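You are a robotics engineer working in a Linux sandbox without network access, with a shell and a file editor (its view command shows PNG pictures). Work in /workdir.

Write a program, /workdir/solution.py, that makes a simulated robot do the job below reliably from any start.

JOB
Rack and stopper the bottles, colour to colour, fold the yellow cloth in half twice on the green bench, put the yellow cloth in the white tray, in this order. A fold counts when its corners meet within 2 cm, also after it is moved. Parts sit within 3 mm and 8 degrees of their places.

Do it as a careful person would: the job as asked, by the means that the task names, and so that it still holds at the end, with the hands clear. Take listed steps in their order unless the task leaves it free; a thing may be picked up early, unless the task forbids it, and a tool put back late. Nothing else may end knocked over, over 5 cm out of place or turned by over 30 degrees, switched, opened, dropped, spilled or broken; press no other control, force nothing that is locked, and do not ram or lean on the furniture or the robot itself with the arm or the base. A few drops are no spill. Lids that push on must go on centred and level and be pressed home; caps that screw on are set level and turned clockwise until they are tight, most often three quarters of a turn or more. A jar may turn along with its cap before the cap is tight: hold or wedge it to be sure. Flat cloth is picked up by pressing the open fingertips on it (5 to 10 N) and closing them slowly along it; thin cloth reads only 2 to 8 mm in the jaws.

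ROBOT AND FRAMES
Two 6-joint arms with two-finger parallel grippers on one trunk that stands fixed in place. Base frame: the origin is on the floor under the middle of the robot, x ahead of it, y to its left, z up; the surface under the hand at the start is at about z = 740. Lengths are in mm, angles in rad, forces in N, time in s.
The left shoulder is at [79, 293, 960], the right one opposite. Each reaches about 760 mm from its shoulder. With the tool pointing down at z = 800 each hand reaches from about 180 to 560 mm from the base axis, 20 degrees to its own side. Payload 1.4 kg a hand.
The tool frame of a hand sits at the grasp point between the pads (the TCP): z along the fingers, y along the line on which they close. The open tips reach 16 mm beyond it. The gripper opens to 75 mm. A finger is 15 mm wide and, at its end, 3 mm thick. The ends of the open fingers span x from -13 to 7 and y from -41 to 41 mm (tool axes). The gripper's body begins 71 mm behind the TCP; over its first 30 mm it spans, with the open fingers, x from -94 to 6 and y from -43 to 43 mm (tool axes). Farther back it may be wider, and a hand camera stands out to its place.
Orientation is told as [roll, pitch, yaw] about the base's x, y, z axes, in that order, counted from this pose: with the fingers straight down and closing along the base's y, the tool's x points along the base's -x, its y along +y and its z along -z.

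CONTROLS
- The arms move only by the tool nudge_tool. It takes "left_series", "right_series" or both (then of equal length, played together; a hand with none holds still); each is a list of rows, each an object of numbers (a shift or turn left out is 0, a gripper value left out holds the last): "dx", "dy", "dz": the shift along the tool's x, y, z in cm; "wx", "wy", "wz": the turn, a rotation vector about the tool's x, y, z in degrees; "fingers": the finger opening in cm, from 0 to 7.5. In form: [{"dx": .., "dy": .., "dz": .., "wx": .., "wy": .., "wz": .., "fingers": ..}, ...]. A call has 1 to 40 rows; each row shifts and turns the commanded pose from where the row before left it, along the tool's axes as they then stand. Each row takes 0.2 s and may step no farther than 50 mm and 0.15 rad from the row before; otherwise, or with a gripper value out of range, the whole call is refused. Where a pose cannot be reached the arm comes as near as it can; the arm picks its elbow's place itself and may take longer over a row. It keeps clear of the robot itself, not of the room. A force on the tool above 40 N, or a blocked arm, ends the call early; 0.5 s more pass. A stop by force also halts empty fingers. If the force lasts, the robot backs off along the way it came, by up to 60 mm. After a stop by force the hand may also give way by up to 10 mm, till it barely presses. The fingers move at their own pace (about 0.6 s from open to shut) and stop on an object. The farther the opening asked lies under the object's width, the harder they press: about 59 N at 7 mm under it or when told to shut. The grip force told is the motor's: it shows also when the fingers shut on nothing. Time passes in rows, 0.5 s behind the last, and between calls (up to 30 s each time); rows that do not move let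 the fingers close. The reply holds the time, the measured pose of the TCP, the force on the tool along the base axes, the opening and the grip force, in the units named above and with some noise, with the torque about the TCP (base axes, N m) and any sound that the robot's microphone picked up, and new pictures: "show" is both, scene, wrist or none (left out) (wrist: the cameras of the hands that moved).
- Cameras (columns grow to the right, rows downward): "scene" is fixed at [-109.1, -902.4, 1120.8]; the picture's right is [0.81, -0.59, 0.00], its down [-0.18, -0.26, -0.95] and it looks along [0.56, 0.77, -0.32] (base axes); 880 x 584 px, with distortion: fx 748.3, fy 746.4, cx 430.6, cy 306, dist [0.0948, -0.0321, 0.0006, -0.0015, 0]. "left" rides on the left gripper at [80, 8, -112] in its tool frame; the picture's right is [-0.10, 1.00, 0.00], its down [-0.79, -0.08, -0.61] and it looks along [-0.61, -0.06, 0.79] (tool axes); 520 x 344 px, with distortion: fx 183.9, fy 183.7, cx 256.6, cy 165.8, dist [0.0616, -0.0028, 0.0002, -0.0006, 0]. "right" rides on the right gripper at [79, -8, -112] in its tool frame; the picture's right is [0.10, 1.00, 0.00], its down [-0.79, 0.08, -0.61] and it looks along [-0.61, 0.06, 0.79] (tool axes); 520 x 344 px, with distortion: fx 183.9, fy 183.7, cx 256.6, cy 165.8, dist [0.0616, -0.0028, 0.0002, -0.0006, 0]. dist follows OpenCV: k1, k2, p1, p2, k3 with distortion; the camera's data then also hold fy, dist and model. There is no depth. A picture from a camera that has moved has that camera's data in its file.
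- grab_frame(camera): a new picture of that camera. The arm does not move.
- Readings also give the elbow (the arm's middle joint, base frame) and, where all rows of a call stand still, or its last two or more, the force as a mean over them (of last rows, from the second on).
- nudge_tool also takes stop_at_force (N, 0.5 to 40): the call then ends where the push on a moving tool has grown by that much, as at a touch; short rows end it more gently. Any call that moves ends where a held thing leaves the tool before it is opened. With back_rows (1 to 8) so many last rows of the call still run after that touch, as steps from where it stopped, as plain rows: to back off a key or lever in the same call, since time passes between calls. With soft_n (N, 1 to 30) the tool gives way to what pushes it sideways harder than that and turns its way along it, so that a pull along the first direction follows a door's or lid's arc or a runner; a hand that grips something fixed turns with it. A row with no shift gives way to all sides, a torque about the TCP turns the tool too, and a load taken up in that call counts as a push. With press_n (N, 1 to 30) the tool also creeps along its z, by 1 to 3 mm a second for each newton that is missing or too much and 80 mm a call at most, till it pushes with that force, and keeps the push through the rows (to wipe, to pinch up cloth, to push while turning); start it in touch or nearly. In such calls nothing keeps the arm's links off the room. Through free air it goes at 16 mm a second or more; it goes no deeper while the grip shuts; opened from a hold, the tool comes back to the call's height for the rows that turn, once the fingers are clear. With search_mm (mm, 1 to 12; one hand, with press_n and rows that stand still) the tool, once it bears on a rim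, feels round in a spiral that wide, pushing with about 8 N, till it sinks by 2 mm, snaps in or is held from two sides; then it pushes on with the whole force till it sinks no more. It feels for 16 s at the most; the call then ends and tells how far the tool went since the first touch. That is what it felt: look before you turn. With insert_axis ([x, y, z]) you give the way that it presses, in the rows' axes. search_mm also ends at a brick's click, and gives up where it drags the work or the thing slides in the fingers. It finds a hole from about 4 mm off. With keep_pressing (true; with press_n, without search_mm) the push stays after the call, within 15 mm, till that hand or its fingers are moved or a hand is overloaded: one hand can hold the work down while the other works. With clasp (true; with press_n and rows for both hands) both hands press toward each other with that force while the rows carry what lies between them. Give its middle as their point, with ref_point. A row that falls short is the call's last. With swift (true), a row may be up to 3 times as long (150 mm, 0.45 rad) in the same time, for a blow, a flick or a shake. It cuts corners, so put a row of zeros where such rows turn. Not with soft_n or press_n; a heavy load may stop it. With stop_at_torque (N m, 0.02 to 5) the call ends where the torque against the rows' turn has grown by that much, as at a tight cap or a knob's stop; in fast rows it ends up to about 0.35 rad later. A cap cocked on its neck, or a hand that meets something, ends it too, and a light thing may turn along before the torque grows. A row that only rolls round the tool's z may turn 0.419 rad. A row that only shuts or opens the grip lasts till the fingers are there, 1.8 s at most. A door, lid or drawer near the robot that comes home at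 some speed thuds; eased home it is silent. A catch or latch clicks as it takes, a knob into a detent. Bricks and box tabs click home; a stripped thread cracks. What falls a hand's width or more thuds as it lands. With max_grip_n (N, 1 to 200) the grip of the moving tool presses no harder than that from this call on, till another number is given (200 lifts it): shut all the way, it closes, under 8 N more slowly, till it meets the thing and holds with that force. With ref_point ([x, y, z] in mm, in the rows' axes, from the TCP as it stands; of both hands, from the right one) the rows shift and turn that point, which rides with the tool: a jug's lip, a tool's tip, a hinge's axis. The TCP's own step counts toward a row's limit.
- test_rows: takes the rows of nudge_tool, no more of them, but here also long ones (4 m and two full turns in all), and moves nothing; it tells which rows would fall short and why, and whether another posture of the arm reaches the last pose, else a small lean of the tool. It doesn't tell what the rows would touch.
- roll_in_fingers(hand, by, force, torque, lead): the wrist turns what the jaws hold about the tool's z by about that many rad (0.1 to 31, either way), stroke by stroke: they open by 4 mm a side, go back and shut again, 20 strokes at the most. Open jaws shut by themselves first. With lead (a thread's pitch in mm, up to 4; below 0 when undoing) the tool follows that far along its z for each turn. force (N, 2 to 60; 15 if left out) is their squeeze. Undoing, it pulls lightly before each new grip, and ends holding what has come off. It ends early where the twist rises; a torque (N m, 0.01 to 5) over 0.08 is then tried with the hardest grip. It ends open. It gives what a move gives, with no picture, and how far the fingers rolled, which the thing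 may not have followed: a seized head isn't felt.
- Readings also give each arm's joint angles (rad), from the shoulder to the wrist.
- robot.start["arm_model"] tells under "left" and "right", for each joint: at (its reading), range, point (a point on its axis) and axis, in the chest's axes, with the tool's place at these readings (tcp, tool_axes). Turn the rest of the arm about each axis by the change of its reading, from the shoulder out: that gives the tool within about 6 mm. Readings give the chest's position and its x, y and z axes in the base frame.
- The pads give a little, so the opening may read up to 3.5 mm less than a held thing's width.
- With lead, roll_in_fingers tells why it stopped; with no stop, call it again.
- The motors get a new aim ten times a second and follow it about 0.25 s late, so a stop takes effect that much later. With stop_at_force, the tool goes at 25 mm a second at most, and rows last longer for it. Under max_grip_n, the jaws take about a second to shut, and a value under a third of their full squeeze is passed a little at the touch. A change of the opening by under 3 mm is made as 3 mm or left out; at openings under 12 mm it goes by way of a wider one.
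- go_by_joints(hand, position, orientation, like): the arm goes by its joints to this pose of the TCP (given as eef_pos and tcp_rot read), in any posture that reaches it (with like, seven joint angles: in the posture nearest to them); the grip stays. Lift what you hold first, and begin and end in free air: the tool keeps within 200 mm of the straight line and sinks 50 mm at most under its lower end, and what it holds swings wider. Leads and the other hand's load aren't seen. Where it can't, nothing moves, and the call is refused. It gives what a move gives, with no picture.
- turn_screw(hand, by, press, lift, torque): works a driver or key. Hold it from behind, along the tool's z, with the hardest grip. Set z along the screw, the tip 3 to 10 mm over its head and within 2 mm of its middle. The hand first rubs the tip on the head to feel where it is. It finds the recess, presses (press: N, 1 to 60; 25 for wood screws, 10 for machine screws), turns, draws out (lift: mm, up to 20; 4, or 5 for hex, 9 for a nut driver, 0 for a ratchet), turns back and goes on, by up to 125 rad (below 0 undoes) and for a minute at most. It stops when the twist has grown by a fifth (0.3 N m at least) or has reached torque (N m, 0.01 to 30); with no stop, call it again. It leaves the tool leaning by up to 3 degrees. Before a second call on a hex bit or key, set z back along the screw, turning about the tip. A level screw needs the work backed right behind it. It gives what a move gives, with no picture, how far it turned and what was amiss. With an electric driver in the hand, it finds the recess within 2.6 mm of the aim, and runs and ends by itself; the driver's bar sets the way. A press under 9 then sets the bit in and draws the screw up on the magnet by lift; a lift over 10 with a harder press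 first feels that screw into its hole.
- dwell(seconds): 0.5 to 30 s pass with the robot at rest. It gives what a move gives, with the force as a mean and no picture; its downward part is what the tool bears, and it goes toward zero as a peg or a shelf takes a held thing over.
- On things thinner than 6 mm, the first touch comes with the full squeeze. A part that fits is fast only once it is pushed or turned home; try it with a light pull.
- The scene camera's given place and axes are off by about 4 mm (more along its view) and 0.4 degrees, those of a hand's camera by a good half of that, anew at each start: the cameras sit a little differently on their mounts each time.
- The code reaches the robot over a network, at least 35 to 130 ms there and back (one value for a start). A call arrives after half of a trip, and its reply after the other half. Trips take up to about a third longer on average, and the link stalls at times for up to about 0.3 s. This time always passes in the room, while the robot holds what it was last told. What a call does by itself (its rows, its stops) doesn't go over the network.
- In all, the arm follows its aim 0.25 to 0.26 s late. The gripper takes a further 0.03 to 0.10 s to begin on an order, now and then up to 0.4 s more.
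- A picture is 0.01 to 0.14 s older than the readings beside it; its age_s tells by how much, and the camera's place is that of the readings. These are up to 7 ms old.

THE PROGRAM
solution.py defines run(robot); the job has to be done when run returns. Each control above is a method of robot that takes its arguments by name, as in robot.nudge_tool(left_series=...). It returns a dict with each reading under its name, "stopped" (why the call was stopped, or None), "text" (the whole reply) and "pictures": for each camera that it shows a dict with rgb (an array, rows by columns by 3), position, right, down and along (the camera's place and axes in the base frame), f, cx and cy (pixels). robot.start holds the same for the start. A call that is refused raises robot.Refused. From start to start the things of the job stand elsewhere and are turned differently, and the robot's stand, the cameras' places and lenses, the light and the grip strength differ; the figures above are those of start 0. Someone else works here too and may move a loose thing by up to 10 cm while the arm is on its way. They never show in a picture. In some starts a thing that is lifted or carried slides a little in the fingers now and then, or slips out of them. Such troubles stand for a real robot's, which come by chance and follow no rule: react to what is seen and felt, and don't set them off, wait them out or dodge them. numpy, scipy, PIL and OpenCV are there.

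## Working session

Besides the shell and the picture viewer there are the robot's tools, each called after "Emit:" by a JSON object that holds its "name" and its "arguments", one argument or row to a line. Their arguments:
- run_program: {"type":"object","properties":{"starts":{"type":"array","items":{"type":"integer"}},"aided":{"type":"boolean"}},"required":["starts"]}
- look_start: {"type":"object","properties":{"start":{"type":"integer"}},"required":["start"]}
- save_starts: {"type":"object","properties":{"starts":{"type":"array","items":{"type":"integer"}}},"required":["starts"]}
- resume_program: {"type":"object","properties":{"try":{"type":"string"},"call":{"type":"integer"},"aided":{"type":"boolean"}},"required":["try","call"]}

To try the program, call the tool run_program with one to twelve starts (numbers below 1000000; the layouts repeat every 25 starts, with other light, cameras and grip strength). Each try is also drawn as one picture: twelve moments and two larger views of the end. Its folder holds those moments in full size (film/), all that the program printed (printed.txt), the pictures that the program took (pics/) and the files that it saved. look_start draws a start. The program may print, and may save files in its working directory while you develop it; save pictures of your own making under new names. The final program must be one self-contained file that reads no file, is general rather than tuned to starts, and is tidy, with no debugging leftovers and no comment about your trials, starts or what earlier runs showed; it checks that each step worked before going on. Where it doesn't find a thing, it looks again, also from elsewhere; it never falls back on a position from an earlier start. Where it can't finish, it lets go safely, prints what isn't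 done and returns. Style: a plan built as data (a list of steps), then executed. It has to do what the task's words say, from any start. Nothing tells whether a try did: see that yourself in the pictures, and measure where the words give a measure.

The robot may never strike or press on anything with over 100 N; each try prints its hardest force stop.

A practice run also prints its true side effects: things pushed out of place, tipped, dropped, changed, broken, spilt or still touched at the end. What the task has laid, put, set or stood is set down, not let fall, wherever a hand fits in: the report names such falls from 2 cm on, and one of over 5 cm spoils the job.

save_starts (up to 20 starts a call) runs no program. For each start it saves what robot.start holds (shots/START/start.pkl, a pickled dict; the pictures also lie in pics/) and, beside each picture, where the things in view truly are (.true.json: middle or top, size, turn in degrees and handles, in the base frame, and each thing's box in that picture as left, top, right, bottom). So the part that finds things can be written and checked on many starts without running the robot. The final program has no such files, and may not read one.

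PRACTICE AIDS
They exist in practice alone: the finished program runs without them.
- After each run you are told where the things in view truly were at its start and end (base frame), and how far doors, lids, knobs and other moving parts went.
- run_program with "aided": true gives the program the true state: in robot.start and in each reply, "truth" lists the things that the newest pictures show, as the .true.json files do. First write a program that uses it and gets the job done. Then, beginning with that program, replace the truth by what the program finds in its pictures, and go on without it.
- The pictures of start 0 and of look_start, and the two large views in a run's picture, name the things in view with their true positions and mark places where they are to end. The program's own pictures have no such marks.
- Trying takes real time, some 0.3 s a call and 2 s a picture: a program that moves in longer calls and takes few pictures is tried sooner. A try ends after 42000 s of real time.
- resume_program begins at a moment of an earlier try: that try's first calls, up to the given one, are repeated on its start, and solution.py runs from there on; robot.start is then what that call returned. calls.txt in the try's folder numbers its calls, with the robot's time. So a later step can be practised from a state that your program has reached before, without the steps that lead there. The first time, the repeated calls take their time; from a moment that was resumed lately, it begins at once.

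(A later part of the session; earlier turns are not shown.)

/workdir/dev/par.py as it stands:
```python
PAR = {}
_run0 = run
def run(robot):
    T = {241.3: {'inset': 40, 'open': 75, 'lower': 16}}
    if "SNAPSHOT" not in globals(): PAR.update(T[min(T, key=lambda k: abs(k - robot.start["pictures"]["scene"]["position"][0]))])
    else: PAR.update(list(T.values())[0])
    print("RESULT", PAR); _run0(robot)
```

```bash
cd /workdir/dev; ls; wc -l m*.py; cat build.sh; cat m.sh; cat c1.py; cat m6_cloth.py
```

```text
build.sh
c.sh
c1.py
c2.py
cal1.py
cal2.py
cal3.py
cal4.py
cal5.py
cal6.py
dbg.py
e1.py
e10.py
e11.py
e12.py
e13.py
e14.py
e2.py
e3.py
e4.py
e5.py
e5b.py
e6.py
e6b.py
e7.py
e8.py
e9.py
ed.py
f1.py
f2.py
g.sh
g1.py
hooks.py
kin0.py
log0.py
m.sh
m1_base.py
m2_vision.py
m3_world.py
m4_motion.py
m5_bottles.py
m6_cloth.py
m7_plan.py
old
p.sh
par.py
plot.py
poses5.pkl
qc5.pkl
r.sh
raw.py
s.sh
sh.py
t_a.py
t_b.py
t_c.py
t_f.py
t_f2.py
t_ik.py
t_j.py
t_k.py
t_m.py
t_p.py
t_q.py
t_r.py
t_s.py
t_w.py
t_x.py
two.py
v.py
v.sh
vis0.py
x_cloth.py
  239 m1_base.py
  309 m2_vision.py
  349 m3_world.py
  117 m4_motion.py
  297 m5_bottles.py
  369 m6_cloth.py
   77 m7_plan.py
 1757 total
#!/bin/bash
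# build.sh final | build.sh "tail files" [run call]
cd /workdir/dev
if [ "$1" = final ]; then cat m[0-9]_*.py > ../solution.py
else (cat m[0-9]_*.py | sed 's/^def run(robot):/def main(robot):/'; cat hooks.py $1) > ../solution.py; fi
if [ -n "$2" ]; then python3 - $2 $3 >> ../solution.py <<'P'
import sys,pickle,glob,zlib,base64
d=glob.glob('/workdir/runs/%s*'%sys.argv[1])[0]; s=dict(pickle.load(open(d+'/log.pkl','rb'))[0][2]); s.pop('pictures',None)
print('SNAPSHOT = %r'%base64.b64encode(zlib.compress(pickle.dumps((pickle.load(open(d+'/frozen.pkl','rb'))[int(sys.argv[2])],s)))).decode())
P
fi
python3 -m py_compile ../solution.py && wc -l ../solution.py; date
#!/bin/bash
# m.sh "tails" "{start: dict(...), ...}"  : per-start parameters (dev only), keyed by the scene camera's place
cd /workdir/dev; python3 - "$2" > par.py <<'P'
import sys,pickle
d=eval(sys.argv[1]); T={round(float(pickle.load(open('/workdir/shots/%d/start.pkl'%n,'rb'))['pictures']['scene']['position'][0]),1):v for n,v in d.items()}
print('PAR = {}\n_run0 = run\ndef run(robot):\n    T = %r\n    if "SNAPSHOT" not in globals(): PAR.update(T[min(T, key=lambda k: abs(k - robot.start["pictures"]["scene"]["position"][0]))])\n    else: PAR.update(list(T.values())[0])\n    print("RESULT", PAR); _run0(robot)'%T)
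P
./build.sh "par.py $1" $3 $4
def main(robot):
    cell = Cell(robot); find_parts(cell); go_on(cell, 7)


# ---------------------------------------------------------------- the cloth

TIP = np.array([5.0, 0.0, 16.0])
PINCH_OPENING, LOOSE_OPENING, SCOOP_OPENING = 42.0, 14.0, 36.0
SIDE_INSET, HEM_INSET = 20.0, 44.0
EVERYTHING = ("ring", "bottle", "stopper", "tray", "corner")


def tip_at(point, height, tilt, heading, roll=0.0, tip=TIP):
    """The tool's pose with its fingertips over a point, this high over the bench."""
    axes = aim(tilt, heading, roll)
    return pose(np.r_[point[:2], BENCH + height] - axes @ tip, axes)


def tip_of(arm):
    return apply(arm.pose, TIP)


def least_tilt(arm, poses_for):
    """The steepest lean of the fingers at which the arm reaches all the poses."""
    for tilt in range(10, 45, 5):
        if all(arm.room(goal) > 14 for goal in poses_for(tilt)):
            return tilt
    raise Trouble(f"the cloth is out of the {arm.side} arm's reach")


def cloth_size(world):
    """The cloth's depth away from the robot and its width."""
    near_right, far_right, far_left, near_left = world.cloth
    return np.linalg.norm([far_right + far_left - near_right - near_left,
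                           near_left + far_left - near_right - far_right], axis=1) / 2


def cloth_heading(world):
    near_right, far_right, far_left, near_left = world.cloth
    return bearing(near_left + far_left - near_right - far_right) - 90


def find_tray(cell):
    """Find the white tray and look at it from several sides, which also tells how the right arm is off."""
    arm, tray = cell.right, cell.world["white tray"]
    cell.rise(arm, BENCH + 170)
    for y in (-380, -260, -480, -140):
        cell.move(arm, pose([400, y, BENCH + 210], aim(12, 0)), fingers=75)
        cell.look(arm, EVERYTHING)
        if tray.seen:
            break
    else:
        raise Trouble("cannot find the white tray")
    for back, left, height, tilt, heading in ((110, -50, 150, 5, 40), (50, 70, 170, 20, -40), (120, 100, 190, 15, 15)):
        goal = pose(tray.foot + [-back, left, height], aim(tilt, heading))
        if arm.room(goal) > 8:
            cell.move(arm, goal)
            cell.look(arm, EVERYTHING)


def find_cloth(cell, arm, looks=1):
    """Look at the cloth from one place after another until each corner was seen."""
    world = cell.world
    for corner in world.corners:
        corner.sightings = 0
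    cell.rise(arm, BENCH + 170)
    for ahead, aside in ((20, 0.3), (-10, 0), (50, 0.15), (-40, 0.45), (80, 0), (20, -0.15), (-70, 0.2), (20, 0.6)):
        x, y = world.cloth_edge
        spot = np.array([max(x + ahead, 255), y + aside * (arm.base[1] - y), BENCH + 190])
        goal = pose(spot, aim(20, 0, -np.clip((arm.base[1] - spot[1]) / 25, -15, 15)))
        if arm.room(goal) > 8:
            cell.move(arm, goal, fingers=12)
            rim = cell.look(arm, EVERYTHING).cloth_rim()[0]
            if len(rim):
                world.cloth_edge = rim[:, 0].min(), (rim[:, 1].min() + rim[:, 1].max()) / 2
            if all(corner.sightings >= looks for corner in world.corners):
                return
    if not all(corner.sightings for corner in world.corners):
        raise Trouble("cannot find the corners of the cloth")


def find_cloth_and_tray(cell):
    world = cell.world
    world.forget_cloth()
    world.cloth_edge = world.cloth_edge or tuple(world["blue ring"].foot[:2] - [70, 320])
    cell.park(cell.right)
    find_cloth(cell, cell.left)
    cell.park(cell.left)
    find_tray(cell)
    cell.park(cell.right)


def cloth_is(world, shares, tolerance):
    """Whether the cloth's depth and width are these shares of what they were when it lay open."""
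    return np.all(np.abs(cloth_size(world) - world.flat_size * shares) < tolerance)


def check_flat(cell):
    """The cloth must lie open, as a rectangle."""
    world = cell.world
    if not (world.cloth_known and world["white tray"].known):
        raise Trouble("the cloth or the tray was not found")
    near_right, far_right, far_left, near_left = world.cloth
    world.flat_size = cloth_size(world)
    print("RESULT flat", cloth_size(world), cloth_heading(world), world["white tray"].place)
    if np.linalg.norm(near_right + far_left - far_right - near_left) > 25 or world.flat_size.min() < 150:
        raise Trouble("the cloth does not lie open")


def check_halved(cell):
    find_cloth(cell, cell.right)
    print("RESULT half", cloth_size(cell.world), cloth_heading(cell.world), spread())
    if not cloth_is(cell.world, (0.5, 1), (14, 25)):
        raise Trouble("the cloth does not lie folded in half")


def check_quartered(cell):
    find_cloth(cell, cell.right, 2)
    print("RESULT quarter", cloth_size(cell.world), cloth_heading(cell.world), spread())
    if not cloth_is(cell.world, (0.5, 0.5), (25, 25)):
        raise Trouble("the cloth does not lie folded in four")


def check_in_tray(cell):
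    """All that is seen of the cloth must lie within the tray's rim."""
    arm, tray = cell.right, cell.world["white tray"]
    cell.rise(arm, BENCH + 170)
    spot = tray.foot + [-90, 20, 190]
    cell.move(arm, pose(spot, aim(15, 0)), fingers=12)
    rim = cell.look(arm, ["tray"]).cloth_rim(BENCH + TRAY_FLOOR + 5)[0]
    inside = np.all(np.abs(apply(inverse(tray.frame), rim)[:, :2]) < TRAY_HALF, axis=1)
    print("RESULT end", len(rim), inside.mean(), spread())
    if len(rim) < 100 or inside.mean() < 0.98:
        raise Trouble("the cloth does not lie within the tray")


def press_on(cell, spots, tilts, force):
    """Set the open fingertips on the cloth and press; spots() tells each hand's point and heading."""
    world, arms = cell.world, list(tilts)
    drift = {arm: np.zeros(2) for arm in arms}

    def goals(height, roll=0):
        return {arm: tip_at(point - drift[arm], height, tilts[arm], heading, -roll * np.sin(np.radians(heading)))
                for arm, (point, heading) in spots().items() if arm in arms}

    for height, roll in ((130, 15), (70, 5), (30, 0)):
        cell.move_both(goals(height, roll), fingers=PINCH_OPENING)
        cell.look_both(arms, EVERYTHING)
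        if not world.cloth_known:
            raise Trouble("the cloth has moved")
    for attempt in range(8):
        cell.move_both(goals(10), step=10)
        cell.move_both(goals(1), step=4, free=False)
        cell.push(arms, force)
        for arm in arms:
            world.touch(arm, TIP, BENCH + 1.5, 1.5)
        cell.look_both(arms, ["corner"])
        misses = {arm: tip_of(arm)[:2] - point for arm, (point, _) in spots().items()}
        arms = [arm for arm in arms if abs(misses[arm] @ arm.pose[:2, 1]) > 1.8 + 0.2 * attempt
                or np.linalg.norm(misses[arm]) > 7]
        if not arms:
            return cell.push(list(tilts), force)
        for arm in arms:
            drift[arm] += 0.6 * misses[arm]
        cell.push(arms, 0)
        cell.move_both({arm: shifted(arm.pose, UP * 25) for arm in arms}, step=10)
    raise Trouble("cannot set the fingers on the middle of the cloth")


def shut_on_cloth(cell, arms):
    """Shut the fingers; they must end with cloth between them."""
    for _ in range(3):
        with suppress(Trouble):
            cell.grip(arms, 0, rows=3, max_grip_n=200)
            break
    if not all(1.2 < arm.width < 9 for arm in arms):
        raise Trouble("the fingers did not get hold of the cloth")


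def close_along(cell, paths, openings):
    """Lead the tools along paths while the fingers go through these openings, one to a pose."""
    rows = {}
    for arm, path in paths.items():
        postures, leads = arm.plan(path)
        rows[arm], arm.lead = arm.rows_to(postures, leads), leads[-1]
        for row, opening in zip(rows[arm], openings):
            row["fingers"] = opening / 10
    with suppress(Trouble):
        cell.send(rows, max_grip_n=200)


def rub(cell, arms, openings):
    """Take the pressing fingers through these openings while the hands stay in place."""
    rows = [row for width in openings for row in ({"fingers": width / 10, "dz": 0.001}, {"dz": -0.001})]
    cell.send(dict.fromkeys(arms, rows))


def gather(cell, arms, shift=(0, 0), steps=1):
    """Draw a loose ridge of cloth up between the pressing fingers and look where the corners went."""
    cell.world.forget_cloth([corner.place[2] - BENCH for corner in cell.world.corners])
    shares = np.arange(1, steps + 1) / steps
    close_along(cell, {arm: [shifted(arm.pose, np.r_[shift, 0] * share) for share in shares] for arm in arms},
                PINCH_OPENING + shares * (LOOSE_OPENING - PINCH_OPENING))
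    cell.look_both(arms, ["corner"])


def smooth_out(cell, arm):
    """Undo a ridge: the pressing fingers open and draw it flat."""
    with suppress(Trouble):
        rub(cell, [arm], np.arange(arm.width + 4, PINCH_OPENING + PAR.get('wider', 8), 3.3))
    cell.push([arm], 0)
    cell.rise(arm, BENCH + 100, step=12)
    cell.world.forget_cloth((5, 3, 3, 5))


def expect_cloth(cell, shares, tolerance):
    """Look for the cloth if it was handled since; it must lie as the step needs it."""
    if not cell.world.cloth_known:
        find_cloth(cell, cell.right)
    if not cloth_is(cell.world, shares, tolerance):
        raise Trouble("the cloth lies rumpled")


def fold_lengthwise(cell):
    """With both hands, lift the cloth by its middle line and lay it down with the crease toward the robot."""
    world, left, right = cell.world, cell.left, cell.right

    def spots():
        near_right, far_right, far_left, near_left = world.cloth
        heading = cloth_heading(world)
        inward = SIDE_INSET * toward(heading + 90)
        return {left: ((near_left + far_left) / 2 - inward, heading - 90),
                right: ((near_right + far_right) / 2 + inward, heading + 90)}

    def course(arm, point, heading, tilt):
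        side = 1 if arm is left else -1
        y = world.cloth[:, 1].mean() + side * (span + PAR.get('span', 0)) / 2
        return [tip_at(point, 30, tilt, heading), tip_at(point, 100, tilt, heading, 12 * side)] + [
            tip_at((x, y + PAR.get('drift', 0) * (400 - x) / 200), height, tilt, -90 * side, roll * side) for x, height, roll in
            PAR.get('lay1', ((505, 160, 20), (505, 160, 20), (490, 132, 20), (440, 122, 20), (380, 90, 15), (290, 10, 0)))]

    expect_cloth(cell, (1, 1), (45, 25))
    cell.park(left, right)
    span = cloth_size(world)[1] - 2 * SIDE_INSET
    tilts = {arm: least_tilt(arm, lambda tilt: course(arm, *spot, tilt)) for arm, spot in spots().items()}
    press_on(cell, spots, tilts, 6)
    before, headings = world.cloth, {arm: heading for arm, (_, heading) in spots().items()}
    span = np.linalg.norm(tip_of(left) - tip_of(right))
    courses = {arm: course(arm, tip_of(arm), headings[arm], tilts[arm]) for arm in tilts}
    gather(cell, tilts, steps=PAR.get('steps1', 1))
    shut_on_cloth(cell, tilts)
    world.ridge_width = right.width
    print("RESULT pinch 1", (world.cloth - before).round(1).tolist(), left.width, right.width)
    cell.push(tilts, 0)
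    for station in zip(*courses.values()):
        cell.trace([dict(zip(courses, station))])
        print("RESULT 1way", tip_of(right).round(), tip_of(left).round(), (true_corners() - [tip_of(right)[0], before[:, 1].mean(), BENCH]).round().astype(int).tolist())
    cell.grip(tilts, 24)
    world.forget_cloth((5, 3, 3, 5))
    world.cloth_edge = tuple((tip_of(left) + tip_of(right))[:2] / 2)
    cell.move_both({arm: shifted(arm.pose, UP * 100) for arm in tilts}, step=12)
    cell.look_both(tilts, ["corner"])
    cell.park(left, right)


def pinch_both_layers(cell, arm, inset, tilt):
    """Pinch the middle of the doubled cloth near its hems; True if both layers came up in one clean ridge."""
    world = cell.world

    def spots():
        heading = cloth_heading(world)
        return {arm: (world.cloth[1:3].mean(0) - inset * toward(heading), heading)}

    press_on(cell, spots, {arm: tilt}, PAR.get('force', 7))
    before, heading = world.cloth, cloth_heading(world)
    true0 = true_corners()
    tip0 = tip_of(arm)
    gather(cell, [arm], -PAR.get('draw', 0) * toward(heading), PAR.get('count', 1))
    print('RESULT drew', tip_of(arm) - tip0)
    # Behind a clean ridge the crease stays flat, so that the ends of the cloth swing outward.
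    swing = (world.cloth - before)[1:3].mean(0) @ toward(heading)
    print("RESULT loose", inset, (world.cloth - before)[1:3].round(1).tolist(), arm.width, 'true', (true_corners() - true0)[:, :2].round().astype(int).tolist())
    if PAR.get('reject', []) and PAR['reject'].pop():
        return False
    shut_on_cloth(cell, [arm])
    cell.look(arm, ["corner"])
    print("RESULT pinch 2", (world.cloth - before)[1:3].round(1).tolist(), arm.width, tilt)
    return True


def fold_across(cell):
    """With the right hand, lift the doubled cloth by its middle and lay it down with the crease to the right."""
    world, arm = cell.world, cell.right

    def course(point, heading, tilt):
        return [tip_at(point, 30, tilt, heading), tip_at(point + [0, 20], 120, tilt, heading, 10)] + [
            tip_at(point + [0, y], height, tilt, 0, roll) for y, height, roll in
            PAR.get('lay', ((70, 185, 30), (135, 180, 40), (130, 160, 45), (-40, 126, 45), (-135, 12, 32)))]

    cell.move(cell.left, pose([230, 480, BENCH + 200], aim(10, 30)))
    for inset in PAR.get('hem', (40, 37, 42, 35, 40)):
        expect_cloth(cell, (0.5, 1), (20, 60))
        heading = cloth_heading(world)
        tilt = least_tilt(arm, lambda tilt: course(world.cloth[1:3].mean(0) - inset * toward(heading), heading, tilt))
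        if pinch_both_layers(cell, arm, inset, tilt):
            break
        smooth_out(cell, arm)
    else:
        raise Trouble("cannot take both layers of the cloth")
    cell.push([arm], 0)
    for station in course(tip_of(arm)[:2], heading, tilt):
        cell.trace([{arm: station}], step=9)
        print("RESULT way", tip_of(arm).round(), (true_corners() - tip_of(arm) * [1, 1, 0] - UP * BENCH).round().astype(int).tolist(), arm.width)
    print("RESULT laid", spread())
    cell.grip([arm], 24)
    world.forget_cloth((12, 9, 5, 7))
    world.cloth_edge = tuple(tip_of(arm)[:2] + [-75, 80])
    cell.rise(arm, BENCH + 125, step=12)


def scoop(cell, arm, foot, heading, tilt):
    """Slide the lower finger under the raised crease and shut the upper one on it."""
    def lower_tip(width):
        return TIP - [0, width / 2 + 3, 0]

    def at(back, height, width=SCOOP_OPENING):
        return tip_at(foot - back * toward(heading + 90), height, tilt, heading, 35, lower_tip(width))

    cell.move(arm, at(24, 50), fingers=SCOOP_OPENING)
    cell.move(arm, at(24, 8), step=10)
    cell.move(arm, at(24, 0), step=4, free=False)
    cell.push([arm], 3)
    cell.world.touch(arm, lower_tip(SCOOP_OPENING), BENCH, 0.5)
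    cell.push([arm], 0)
    cell.move(arm, at(24, 8), step=4)
    cell.move(arm, at(17, 4), at(0, 2.7), step=4, free=False)
    widths = [*np.linspace(SCOOP_OPENING, 12, 8)[1:], 6, 0]
    postures, leads = arm.plan([at(0, 4 - 2 * width / SCOOP_OPENING, width) for width in widths for _ in range(2)])
    rows, arm.lead = arm.rows_to(postures, leads), leads[-1]
    for row, width in zip(rows[::2], widths):
        row["fingers"] = width / 10
    cell.world.forget_cloth((12, 9, 5, 7))
    with suppress(Trouble):
        cell.send({arm: rows}, max_grip_n=200)
    shut_on_cloth(cell, [arm])


def lay_in_tray(cell):
    """Take the folded cloth by its crease and draw it over the rim into the tray."""
    world, arm, tray = cell.world, cell.right, cell.world["white tray"]
    expect_cloth(cell, (0.5, 0.5), (30, 30))
    near_right, far_right = world.cloth[:2]
    heading = bearing(far_right - near_right)
    foot = far_right - HEM_INSET * toward(heading) + 8 * toward(heading + 90)
    along = (np.degrees(tray.place[3]) + 45) % 90 - 45
    middle = tray.foot[:2] + (60 - HEM_INSET) * toward(along)

    def course(tilt):
        return [tip_at(foot, 40, tilt, heading, 35), tip_at(foot + [0, 50], 120, tilt, heading, 30)] + [
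            tip_at(middle + y * toward(along + 90) - x * toward(along), height, tilt, along, roll) for x, y, height, roll in
            ((80, 240, 178, 25), (0, 215, 178, 25), (0, 190, 165, 25), (0, 100, 145, 20), (0, 20, 95, 15), (0, -75, 20, 15))]

    tilt = least_tilt(arm, course)
    scoop(cell, arm, foot, heading, tilt)
    print("RESULT scoop", heading, arm.width, tilt, spread())
    for station in course(tilt):
        cell.trace([{arm: station}], step=10)
        print("RESULT tway", tip_of(arm).round(), (true_corners() - tip_of(arm) * [1, 1, 0] - UP * BENCH).round().astype(int).tolist(), arm.width)
    cell.grip([arm], 26)
    world.forget_cloth((13, 13, 8, 8))
    cell.rise(arm, BENCH + 100, step=12)
```

```bash
cd /workdir/dev; cat m1_base.py m2_vision.py
```

```text
"""Rack and stopper three bottles, fold a cloth twice and lay it in a tray."""
from contextlib import suppress
from typing import Callable, NamedTuple

import cv2
import numpy as np
from scipy.ndimage import gaussian_filter1d, map_coordinates
from scipy.spatial.transform import Rotation

BENCH = 740.0
UP = np.array([0.0, 0.0, 1.0])
FINGERS_DOWN = np.diag([-1.0, 1.0, -1.0])
SIDES = ("left", "right")
COLOURS = ("red", "blue", "black")


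class Trouble(Exception):
    """A step did not work out."""


# ---------------------------------------------------------------- geometry

def turn(vector):
    return cv2.Rodrigues(np.array(vector, float))[0]


def turn_of(matrix):
    return Rotation.from_matrix(matrix).as_rotvec()


def pose(position, axes=np.eye(3)):
    frame = np.eye(4)
    frame[:3, :3], frame[:3, 3] = axes, position
    return frame


def inverse(frame):
    return pose(-frame[:3, :3].T @ frame[:3, 3], frame[:3, :3].T)


def apply(frame, points):
    return np.asarray(points, float) @ frame[:3, :3].T + frame[:3, 3]


def shifted(frame, shift, rotation=(0, 0, 0)):
    """The frame moved, and turned about its own origin, in the outer axes."""
    return pose(frame[:3, 3] + shift, turn(rotation) @ frame[:3, :3])


def gap(a, b):
    """Shift and turn that lead from frame a to frame b."""
    return np.r_[b[:3, 3] - a[:3, 3], turn_of(b[:3, :3] @ a[:3, :3].T)]


def unit(vectors):
    return vectors / np.maximum(np.linalg.norm(vectors, axis=-1, keepdims=True), 1e-9)


def bearing(vector):
    return float(np.degrees(np.arctan2(vector[1], vector[0])))


def aim(tilt, heading, roll=0.0):
    """Tool axes with the fingers leaning toward a heading and, by roll, to its left; they close across it."""
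    return Rotation.from_euler("yxz", [-tilt, roll, heading], degrees=True).as_matrix() @ FINGERS_DOWN


def toward(heading):
    return np.array([np.cos(np.radians(heading)), np.sin(np.radians(heading))])


def circle(radius, height, angles):
    return np.c_[radius * np.cos(angles), radius * np.sin(angles), np.full(len(angles), height)]


def line(a, b, step=30.0, rows=None):
    """Poses from a to b, about a step apart, that ease in and out."""
    way = gap(a, b)
    length = max(np.linalg.norm(way[:3]), 300 * np.linalg.norm(way[3:]))
    rows = rows or int(np.ceil(1.3 * length / step)) + 1
    time = np.arange(1, rows + 1) / rows
    share = 0.4 * time + 0.6 * time * time * (3 - 2 * time)
    return [shifted(a, s * way[:3], s * way[3:]) for s in share]


# ---------------------------------------------------------------- arms

class Arm:
    """One arm: its joints, what its readings are off by, and how it trails its command."""

    JOINTS = [0, 1, 3, 4, 5, 6]
    OFFSET, SAG, BASE, SLACK, MOUNT = slice(0, 6), slice(6, 9), slice(9, 15), slice(15, 21), slice(21, 27)
    SPREAD = np.r_[np.radians([1.5, 2, 2, 4, 2.5, 2.5]), np.radians([0.7, 0.7, 0.7]),
                   5, 5, 6, np.radians([0.7, 0.7, 0.3]),
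                   1.2, 1.2, 1.2, np.radians([0.3, 0.3, 0.3]),
                   1.5, 1.5, 1.5, np.radians([0.2, 0.2, 0.2])]
    STIFFNESS = np.array([80e3, 80e3, 80e3, 40e3, 10e3, 10e3])
    FRICTION = np.radians([0.28, 0.75, 0.75, 0.55, 0.35, 0.35])

    def __init__(self, side, start):
        model = start["arm_model"][side]
        chest = pose(start["chest position"], np.array(start["chest axes"]).T)
        self.side = side
        self.home = np.array(model["at"])[self.JOINTS]
        self.range = np.array(model["range"])[self.JOINTS]
        self.points = apply(chest, np.array(model["point"])[self.JOINTS])
        self.axes = unit(np.array(model["axis"])[self.JOINTS] @ chest[:3, :3].T)
        self.tool = chest @ pose(model["tcp"], Rotation.from_matrix(np.array(model["tool_axes"]).T).as_matrix())
        self.base = self.points[0]
        self.error = np.zeros(len(self.SPREAD))
        # The readings are nearly right in position in the middle of the reach, whatever the joints' offsets.
        middle = pose(self.base + [400, 0, -100], FINGERS_DOWN)
        self.trim = np.c_[self.jacobian(self.solve(middle, self.home)[0])[1][:3],
                          np.cross(np.eye(3), middle[:3, 3] - self.base).T]
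        self.lag = np.array([-self.FRICTION, self.FRICTION])
        self.take(start)
        self.command = self.accepted = self.read
        self.lead = np.zeros(6)
        self.adrift = False
        self.push = self.push_wanted = 0.0
        self.load = None

    def take(self, reply):
        side = self.side
        self.q = np.array(reply[side + "_joint angles"])[self.JOINTS]
        self.read = pose(reply[side + "_eef_pos"],
                         Rotation.from_euler("xyz", reply[side + "_tcp_rot"]).as_matrix() @ FINGERS_DOWN)
        self.q = self.solve(self.read, self.q)[0]
        self.width = reply[side + "_grip_width"]
        self.force = np.array(reply[side + "_contact_force"])

    def chain(self, q):
        """The tool's pose at these joint angles, and each joint's point and axis."""
        frame, points, axes = np.eye(4), [], []
        for point, axis, angle in zip(self.points, self.axes, q - self.home):
            points.append(frame[:3, :3] @ point + frame[:3, 3])
            axes.append(frame[:3, :3] @ axis)
            rotation = turn(axis * angle)
            frame = frame @ pose(point - rotation @ point, rotation)
        return frame @ self.tool, np.array(points), np.array(axes)

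    def jacobian(self, q):
        tool, points, axes = self.chain(q)
        return tool, np.vstack([np.cross(axes, tool[:3, 3] - points).T, axes.T])

    def solve(self, goal, q):
        """Joint angles that read as this pose, and how far they fall short."""
        weight = np.array([1, 1, 1, 200, 200, 200])
        for _ in range(40):
            tool, jacobian = self.jacobian(q)
            miss = gap(tool, goal) * weight
            if np.linalg.norm(miss) < 0.02:
                break
            jacobian = jacobian * weight[:, None]
            change = jacobian.T @ np.linalg.solve(jacobian @ jacobian.T + 20 * np.eye(6), miss)
            q = np.clip(q + change * min(1, 0.3 / np.abs(change).max()), *self.range.T)
        return q, np.linalg.norm(miss)

    def truly(self, q, error=None):
        """Where the tool truly is when the joints read q."""
        error = self.error if error is None else error
        tool, points, _ = self.chain(q)
        outward = unit((points[3] - self.base) * [1, 1, 0])
        levers = np.array([(points[3] - points[1]) / 400, (points[2] - points[3]) / 250,
                           (points[3] - tool[:3, 3]) / 150]) @ outward
        sag = np.r_[0, levers * error[self.SAG], 0, 0]
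        tool = self.chain(q + error[self.OFFSET] + sag)[0]
        base, slack = error[self.BASE], error[self.SLACK]
        trim = self.trim @ np.r_[error[self.OFFSET], base[3:]]
        tool = pose(self.base + base[:3] - trim, turn(base[3:])) @ pose(-self.base) @ tool
        return shifted(tool, slack[:3], slack[3:])

    @property
    def pose(self):
        return self.truly(self.q)

    def joints_for(self, goal, q=None):
        """Joint readings at which the tool truly has this pose, and how far they fall short."""
        q, miss = self.q if q is None else q, 0.0
        for _ in range(3):
            q, miss = self.solve(self.chain(q)[0] @ inverse(self.truly(q)) @ goal, q)
        return q, miss

    def room(self, goal):
        """How far, in degrees, the joints stay from their limits and from a stretched elbow."""
        seed = self.home.copy()
        seed[0] = self.axes[0, 2] * np.radians(self.heading_to(goal[:3, 3]))
        q, miss = self.joints_for(goal, seed)
        if miss > 1:
            return -miss
        return float(np.degrees(min(np.min(q - self.range[:, 0]), np.min(self.range[:, 1] - q), q[2] - 0.35)))

    def heading_to(self, point):
        return bearing(np.asarray(point)[:2] - self.base[:2])

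    def rows_to(self, postures, leads):
        """Rows for nudge_tool that command these postures, with the push changing evenly to the one wanted."""
        rows, command = [], self.command
        pushes = np.linspace(self.push, self.push_wanted, len(postures) + 1)[1:]
        self.push = self.push_wanted
        for q, lead, push in zip(postures, leads, pushes):
            goal = self.chain(q + lead - push * self.jacobian(q)[1][2] / self.STIFFNESS)[0]
            step = inverse(command) @ goal
            shift, rotation = step[:3, 3], turn_of(step[:3, :3])
            excess = max(np.linalg.norm(shift) / 49, np.linalg.norm(rotation) / 0.147, 1)
            shift, rotation = shift / excess, rotation / excess
            command = command @ pose(shift, turn(rotation))
            rows.append(dict(zip(("dx", "dy", "dz", "wx", "wy", "wz"),
                                 map(float, np.r_[shift / 10, np.degrees(rotation)]))))
        self.command = command
        return rows

    def plan(self, path):
        """Postures along a path, each with the lead that makes up for the joints' friction."""
        postures, leads, q, lead = [], [], self.q, self.lead
        for goal in path:
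            last, (q, miss) = q, self.joints_for(goal, q)
            if miss > 2 or q[2] < min(0.45, last[2]):
                raise Trouble(f"the {self.side} arm cannot reach {goal[:3, 3].round()}")
            share = np.minimum(np.abs(q - last) / np.radians(0.15), 1)
            lead = lead + share * (np.where(q > last, self.lag[1], self.lag[0]) - lead)
            postures.append(q)
            leads.append(lead)
        return postures, leads

    def stretch(self):
        """How far each joint's command lies beyond its reading."""
        return self.solve(self.command, self.q)[0] - self.q

    def learn(self, motion):
        """Note how the joints trailed in a free move that ended with this motion."""
        if self.adrift:
            self.command, self.adrift = self.chain(self.q + self.lead)[0], False
        stretch = self.stretch()
        for joint in np.flatnonzero(np.abs(motion) > np.radians(0.4)):
            way = int(motion[joint] > 0)
            change = np.clip(stretch[joint] - self.lag[way, joint], -0.012, 0.012)
            self.lag[way, joint] += 0.5 * change
            self.lag[1 - way, joint] += 0.15 * change


# ---------------------------------------------------------------- pictures

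FINGER_TIP = np.array([[6, 0, 16], [6, 3, 16], [-8, 0, 16], [6, 8, -15], [6, 0, -15], [-24, 0, -15]])
FINGER_ROOT = np.array([[6, 8, -15], [6, 0, -15], [-24, 0, -15], [6, 24, -50], [6, 27, -66], [6, 0, -66],
                        [-88, 0, -66]])
PALM = np.array([[8, -64, -60], [8, 64, -60], [8, -45, -105], [8, 45, -105], [-30, -45, -150], [-30, 45, -150]])
EDGE_WEIGHTS = {"red": (1, -0.6, -0.6), "blue": (-1, -0.1, 0.8), "black": (-0.4, -0.4, -0.3),
                "white": (1.5, -1.6, 0.1), "yellow": (1, -0.3, -0.7)}
BENCH_COLOUR = np.array([127.0, 150.0, 135.0])
WORK_AREA = np.array([[220.0, -700.0], [730.0, 620.0]])


def in_work_area(points):
    return np.all((points[:, :2] > WORK_AREA[0]) & (points[:, :2] < WORK_AREA[1]), axis=1)


def ramp(values, low, high):
    return np.clip((values - low) / (high - low), 0, 1)


def sample(image, pixels):
    return map_coordinates(image, [pixels[..., 1], pixels[..., 0]], order=1, mode="nearest")


class View:
    """A picture, the pose of its camera and what of it the grippers hide."""

    def __init__(self, picture):
        axes = np.column_stack([picture["right"], picture["down"], picture["along"]])
        self.given = pose(picture["position"], Rotation.from_matrix(axes).as_matrix())
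        self.camera = self.given
        self.focal = np.array([picture["f"], picture.get("fy", picture["f"])])
        self.centre = np.array([picture["cx"], picture["cy"]])
        self.distortion = np.array(picture.get("dist", np.zeros(5)), float)
        self.rgb = self.balanced(np.asarray(picture["rgb"], np.float32))
        self.hidden = np.zeros(self.rgb.shape[:2], np.uint8)
        red, green, blue = cv2.GaussianBlur(self.rgb, (0, 0), 0.6).transpose(2, 0, 1)
        total = red + green + blue + 30
        self.shares = {
            "red": ramp((red - np.maximum(green, blue) - abs(green - blue)) / total, 0.05, 0.13),
            "blue": ramp((blue - np.maximum(red, green)) / total, 0.025, 0.08),
            "yellow": ramp((np.minimum(red, green) - blue) / total, 0.07, 0.13) * (red > 0.95 * green),
        }
        plain = 1 - np.maximum(self.shares["red"], self.shares["blue"])
        self.shares["black"] = ramp(np.maximum(np.maximum(red, green), blue), 95, 73) * plain
        self.shares["green"] = ramp((green - np.maximum(red, blue)) / total, 0.005, 0.02)
        self.shares["white"] = (ramp((green - red) / total, 0.038, 0.018) * ramp(green, 70, 100)
                                * plain * (1 - self.shares["yellow"]))

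    @staticmethod
    def balanced(rgb):
        """The picture with its brightness and colour cast set by the green bench."""
        red, green, blue = rgb.transpose(2, 0, 1)
        bench = (green > 1.07 * red) & (green > 1.04 * blue) & (green > 70)
        if bench.mean() < 0.02:
            return rgb
        return rgb * np.clip(BENCH_COLOUR / np.median(rgb[bench], axis=0), 0.7, 1.45).astype(np.float32)

    @property
    def eye(self):
        return self.camera[:3, 3]

    def project(self, points, camera=None):
        camera = self.camera if camera is None else camera
        local = (np.asarray(points, float) - camera[:3, 3]) @ camera[:3, :3]
        depth = np.maximum(local[..., 2], 1.0)
        x, y = local[..., 0] / depth, local[..., 1] / depth
        k1, k2, p1, p2, k3 = self.distortion
        square = np.minimum(x * x + y * y, 4.0)
        radial = 1 + square * (k1 + square * (k2 + square * k3))
        return np.stack([x * radial + 2 * p1 * x * y + p2 * (square + 2 * x * x),
                         y * radial + 2 * p2 * x * y + p1 * (square + 2 * y * y)], -1) * self.focal + self.centre

    def rays(self, pixels):
        matrix = np.array([[self.focal[0], 0, self.centre[0]], [0, self.focal[1], self.centre[1]], [0, 0, 1]])
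        flat = cv2.undistortPoints(np.asarray(pixels, float).reshape(-1, 1, 2), matrix, self.distortion)
        return np.c_[flat.reshape(-1, 2), np.ones(len(flat))] @ self.camera[:3, :3].T

    def on_plane(self, pixels, height):
        rays = self.rays(pixels)
        return self.eye + rays * ((height - self.eye[2]) / np.minimum(rays[:, 2], -1e-3))[:, None]

    def hide(self, points, margin=2):
        """Mark the convex hull of these points as hidden."""
        points = points[(points - self.eye) @ self.camera[:3, 2] > 10]
        if len(points) > 2:
            hull = cv2.convexHull(np.clip(self.project(points), -4000, 4000).round().astype(np.int32))
            cv2.fillConvexPoly(self.hidden, hull, 1)
            cv2.polylines(self.hidden, [hull], True, 1, 2 * margin)

    def hide_gripper(self, tool, width, margin=2):
        for hull in (FINGER_TIP, FINGER_ROOT):
            for side in (-1, 1):
                self.hide(apply(tool, (hull + [0, width / 2, 0]) * [1, side, 1]), margin)
        self.hide(apply(tool, PALM), margin)

    def shows(self, pixels):
        size = np.array(self.hidden.shape[::-1])
        inside = np.all((pixels > 2) & (pixels < size - 3), axis=-1)
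        cells = np.clip(pixels, 0, size - 1).round().astype(int)
        return inside & (self.hidden[cells[..., 1], cells[..., 0]] == 0)

    def edges(self, colour, points, inward, reach):
        """Look across an outline for the colour's edge: its pixels, normals and where there was one."""
        pixels = self.project(points)
        along = unit(self.project(points + 0.2 * np.cross(inward, unit(points - self.eye))) - pixels)
        normals = along[:, ::-1] * [-1, 1]
        normals *= np.sign(np.sum((self.project(points + 0.2 * inward) - pixels) * normals, 1))[:, None]
        steps = np.arange(-reach - 1.5, reach + 1.51, 0.25)
        across = pixels[:, None] + steps[None, :, None] * normals[:, None]
        image = self.rgb @ np.array(EDGE_WEIGHTS[colour], np.float32)
        profile = sum(sample(image, across + k * along[:, None]) for k in (-1, 0, 1)) / 3
        slope = 4 * gaussian_filter1d(profile, 2.6, axis=1, order=1, mode="nearest")
        best, each = np.argmax(slope[:, 6:-6], 1) + 6, np.arange(len(points))
        before, peak, after = slope[each, best - 1], slope[each, best], slope[each, best + 1]
        offset = steps[best] + 0.125 * np.clip((before - after) / np.minimum(before - 2 * peak + after, -1e-6), -1, 1)
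        found = pixels + offset[:, None] * normals
        sharp = (peak > 6) & (peak >= before) & (peak >= after)
        coloured = sample(self.shares[colour], found + 1.5 * normals) > 0.25
        return found, normals, sharp & coloured & self.shows(found)

    def cloth_rim(self, height=BENCH + 2):
        """The rim of the yellow patches on the bench, and where it is the cloth's own and not cut off."""
        patch = cv2.morphologyEx(((self.shares["yellow"] > 0.5) & (self.hidden == 0)).astype(np.uint8),
                                 cv2.MORPH_OPEN, np.ones((2, 2)))
        blind = cv2.dilate(self.hidden, np.ones((7, 7)), borderValue=1)
        points, own = [np.zeros((0, 3))], [np.zeros(0, bool)]
        for contour in cv2.findContours(patch, cv2.RETR_EXTERNAL, cv2.CHAIN_APPROX_NONE)[0]:
            if cv2.contourArea(contour) > 150:
                rim = self.on_plane(contour[:, 0], height)
                if np.mean(in_work_area(rim)) > 0.8:
                    points.append(rim)
                    own.append(blind[contour[:, 0, 1], contour[:, 0, 0]] == 0)
        return np.vstack(points), np.concatenate(own)

    def cloth_corner(self, rim, own, diagonal):
        """The pixel of the cloth's corner that lies farthest along this diagonal; None if it is not in sight."""
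        tip = rim[np.argmax(rim[:, :2] @ diagonal)]
        distance = np.linalg.norm(rim - tip, axis=1)
        if not own[distance < 15].all() or np.linalg.norm(tip - self.eye) > 3.5 * (self.eye[2] - BENCH):
            return None
        across, normals, offsets = np.cross(UP, np.r_[diagonal, 0]), [], []
        for side in (-1, 1):
            leg = rim[own & (distance > 10) & (distance < 40) & (side * (rim - tip) @ across > 0)]
            if len(leg) < 4:
                return None
            along = unit(np.mean(leg - tip, axis=0))
            points, inward = tip + np.arange(6, 40, 2)[:, None] * along, side * np.cross(UP, along)
            pixels, sides, good = self.edges("yellow", points, np.tile(inward, (len(points), 1)), 3)
            good &= sample(self.shares["green"], pixels - 4 * sides) > 0.4
            if good.sum() < 7:
                return None
            found = self.on_plane(pixels[good], tip[2])[:, :2].astype(np.float32)
            dx, dy, x, y = cv2.fitLine(found, cv2.DIST_HUBER, 0, 0.01, 0.01).ravel()
            normals.append([-dy, dx])
            offsets.append(dx * y - dy * x)
        if abs(np.linalg.det(normals)) < 0.7:
            return None
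        corner = np.r_[np.linalg.solve(normals, offsets), tip[2]]
        return self.project(corner) if np.linalg.norm(corner - tip) < 12 else None


# ---------------------------------------------------------------- things

RING_OUTER, RING_INNER, RING_FLOOR, RING_TOP = 28.8, 23.35, 10.0, 26.0
BOTTLE_RADIUS, BAND_LOW, BAND_HIGH, BOTTLE_SHOULDER, BOTTLE_TOP, NECK_RADIUS = 22.3, 20.0, 30.1, 42.0, 78.0, 8.5
HEAD_RADIUS, HEAD_LOW, HEAD_HIGH, STOPPER_TOP = 8.25, 13.4, 28.2, 42.0
TRAY_HALF, TRAY_RIM, TRAY_FLOOR = np.array([135.0, 120.0]), 24.0, 4.0
DIAGONALS = {"near right": (-1, -1), "far right": (1, -1), "far left": (1, 1), "near left": (-1, 1)}


class Thing:
    """A rigid thing on the bench; place is the x, y, z of its foot and its turn about z."""

    SOLIDS = {"ring": [(RING_OUTER, RING_TOP)], "stopper": [(HEAD_RADIUS, HEAD_HIGH), (2.5, STOPPER_TOP)],
              "bottle": [(BOTTLE_RADIUS, BOTTLE_SHOULDER), (NECK_RADIUS, BOTTLE_TOP)], "tray": []}
    LEVEL = {"ring": RING_TOP, "bottle": 25.0, "stopper": 21.0, "tray": 15.0}

    def __init__(self, kind, colour):
        self.kind, self.colour = kind, colour
        self.name = f"{colour} {kind}"
        self.place = np.array([0, 0, BENCH + (TRAY_FLOOR if kind in ("bottle", "stopper") else 0), 0.0])
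        self.known = self.seen = self.held = False
        self.seat = self.guest = None
        self.sightings = 0

    @property
    def foot(self):
        return self.place[:3].copy()

    @property
    def frame(self):
        return pose(self.place[:3], turn(UP * self.place[3]))

    def outline(self, eye):
        """Points on the edges of its colour as seen from eye, and the way into the colour, in its frame."""
        return joined(self.tray_edges(eye) if self.kind == "tray" else self.round_edges(eye), eye)

    def round_edges(self, eye):
        distance, toward = np.hypot(eye[0], eye[1]), np.arctan2(eye[1], eye[0])
        angles = np.radians(np.arange(-176, 180, 16 if self.kind == "stopper" else 8))
        facing = np.cos(angles)

        def arc(radius, height, where, outward, upward):
            radial = circle(1, 0, toward + angles[where])
            return radial * radius + UP * height, np.cross(UP, radial), outward * radial + upward * UP

        def flanks(radius, low, high):
            half = np.arccos(min(radius / distance, 1))
            radial = circle(1, 0, toward + np.repeat([-half, half], 4))
            return radial * radius + np.tile(np.linspace(low + 3, high - 3, 4), 2)[:, None] * UP, UP, -radial

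        if self.kind == "bottle":
            near = facing > BOTTLE_RADIUS / distance + 0.12
            return [arc(BOTTLE_RADIUS, BAND_LOW, near, 0, 1), arc(BOTTLE_RADIUS, BAND_HIGH, near, 0, -1)]
        if self.kind == "stopper":
            return [arc(HEAD_RADIUS, HEAD_LOW, facing > HEAD_RADIUS / distance + 0.1, -1, 1),
                    arc(HEAD_RADIUS, HEAD_HIGH, (facing < 0) & (facing > -0.8), -1, -1),
                    flanks(HEAD_RADIUS, HEAD_LOW, HEAD_HIGH)]
        near = facing - RING_OUTER / distance
        pieces = [arc(RING_OUTER, RING_FLOOR, near > 0.05, -1, 1), arc(RING_OUTER, RING_TOP, near < -0.05, -1, -1)]
        if distance > 2.5 * RING_OUTER:
            pieces.append(flanks(RING_OUTER, RING_FLOOR, RING_TOP))
        if self.guest is None:
            for height, other in ((RING_TOP, RING_FLOOR), (RING_FLOOR, RING_TOP)):
                rim = circle(RING_INNER, height, toward + angles)
                through = eye + (rim - eye) * (other - eye[2]) / (height - eye[2])
                pieces.append(arc(RING_INNER, height, np.hypot(*through.T[:2]) < RING_INNER - 1.5, 1, 0))
        return pieces

    @staticmethod
    def tray_edges(eye):
        pieces = []
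        for axis in (0, 1):
            for side in (-1, 1):
                outward, along = side * np.eye(3)[axis], np.eye(3)[1 - axis]
                stations = np.linspace(-1, 1, 16)[:, None] * (TRAY_HALF[1 - axis] - 20)
                if eye @ outward - TRAY_HALF[axis] < 0.35 * eye[2]:
                    pieces.append((outward * TRAY_HALF[axis] + stations * along + UP * TRAY_RIM, along, -outward))
        return pieces

    def hides(self, points, eye, frame=None):
        """Which of these points lie behind it."""
        back = inverse(self.frame if frame is None else frame)
        eye, covered = apply(back, eye), np.zeros(len(points), bool)
        rays = apply(back, points) - eye
        square = np.sum(rays[:, :2] ** 2, 1) + 1e-9
        nearest = -(rays[:, :2] @ eye[:2]) / square
        miss = np.sum((eye[:2] + nearest[:, None] * rays[:, :2]) ** 2, 1)
        for radius, top in self.SOLIDS[self.kind]:
            half = np.sqrt(np.maximum((radius + 0.7) ** 2 - miss, 0) / square)
            enter, leave = np.maximum(nearest - half, 0), np.minimum(nearest + half, 1)
            heights = eye[2] + np.array([enter, leave]) * rays[:, 2]
            covered |= (enter < leave) & (heights.min(0) < top + 0.7) & (heights.max(0) > 0)
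        return covered


class Load:
    """A thing in the fingers and its pose in the tool frame."""

    def __init__(self, thing, frame):
        self.thing, self.frame = thing, frame
        self.cover = np.diag(np.square([0.5, 0.5, 0.5, 0.008, 0.012, 0.008]))
        self.seen = self.slid = False


def finger_outline(width, eye):
    """Points on the outline of both fingertips in the tool frame, and the way into the fingers."""
    depths, pieces = np.linspace(12, -6, 7), []
    edges = [(np.c_[np.full(7, 6.7), np.linspace(2.8, 6.0, 7), depths], (0, 0.15, -1), (0, -1, 0)),
             (np.c_[np.linspace(-8.0, -22.2, 7), np.zeros(7), depths], (-0.7, 0, -1), (0, 1, 0)),
             (np.array([[5.7, 1.2, 16], [5.7, 1.8, 16]]), (0, 1, 0), (-1, 0, 0))]
    for points, along, hint in edges:
        for mirror in np.array([[1, 1, 1], [1, -1, 1]]):
            pieces.append(((points + [0, width / 2, 0]) * mirror, along * mirror, hint * mirror))
    return joined(pieces, eye)


def joined(pieces, eye):
    """One outline from pieces of points, their direction and a hint at the inner side."""
    points, along, hint = (np.vstack([np.broadcast_to(piece[k], piece[0].shape) for piece in pieces])
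                           for k in range(3))
    inward = unit(np.cross(along, points - eye))
    return points, inward * np.sign(np.sum(inward * hint, 1))[:, None]


def match(view, thing, points, inward, shifts, least=0.6):
    """How well the outline, moved by each shift, parts the thing's colour from the rest; 0 to 1."""
    depth = max(9.0 if thing.kind == "tray" else 2.2, 1.3 * np.linalg.norm(points.mean(0) - view.eye) / view.focal[0])
    inner, outer = (view.project(points + side * depth * inward + shifts[:, None]) for side in (1, -1))
    shown = view.shows(inner) & view.shows(outer)
    share = view.shares[thing.colour]
    contrast = (sample(share, inner) * (1 - sample(share, outer))) * shown
    return contrast.sum(1) / np.maximum(shown.sum(1), least * len(points))


def filled(view, frame):
    """Whether a tray in this place would show no bench on its floor."""
    pixels = view.project(apply(frame, grid(1, 0.2) * [*TRAY_HALF - 25, 0]))
    pixels = pixels[view.shows(pixels)]
    return len(pixels) > 50 and np.mean(sample(view.shares["white"] + view.shares["yellow"], pixels) > 0.5) > 0.93


def grid(reach, step):
    steps = np.arange(-reach, reach + step / 2, step)
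    x, y = np.meshgrid(steps, steps)
    return np.c_[x.ravel(), y.ravel(), np.zeros(x.size)]
```

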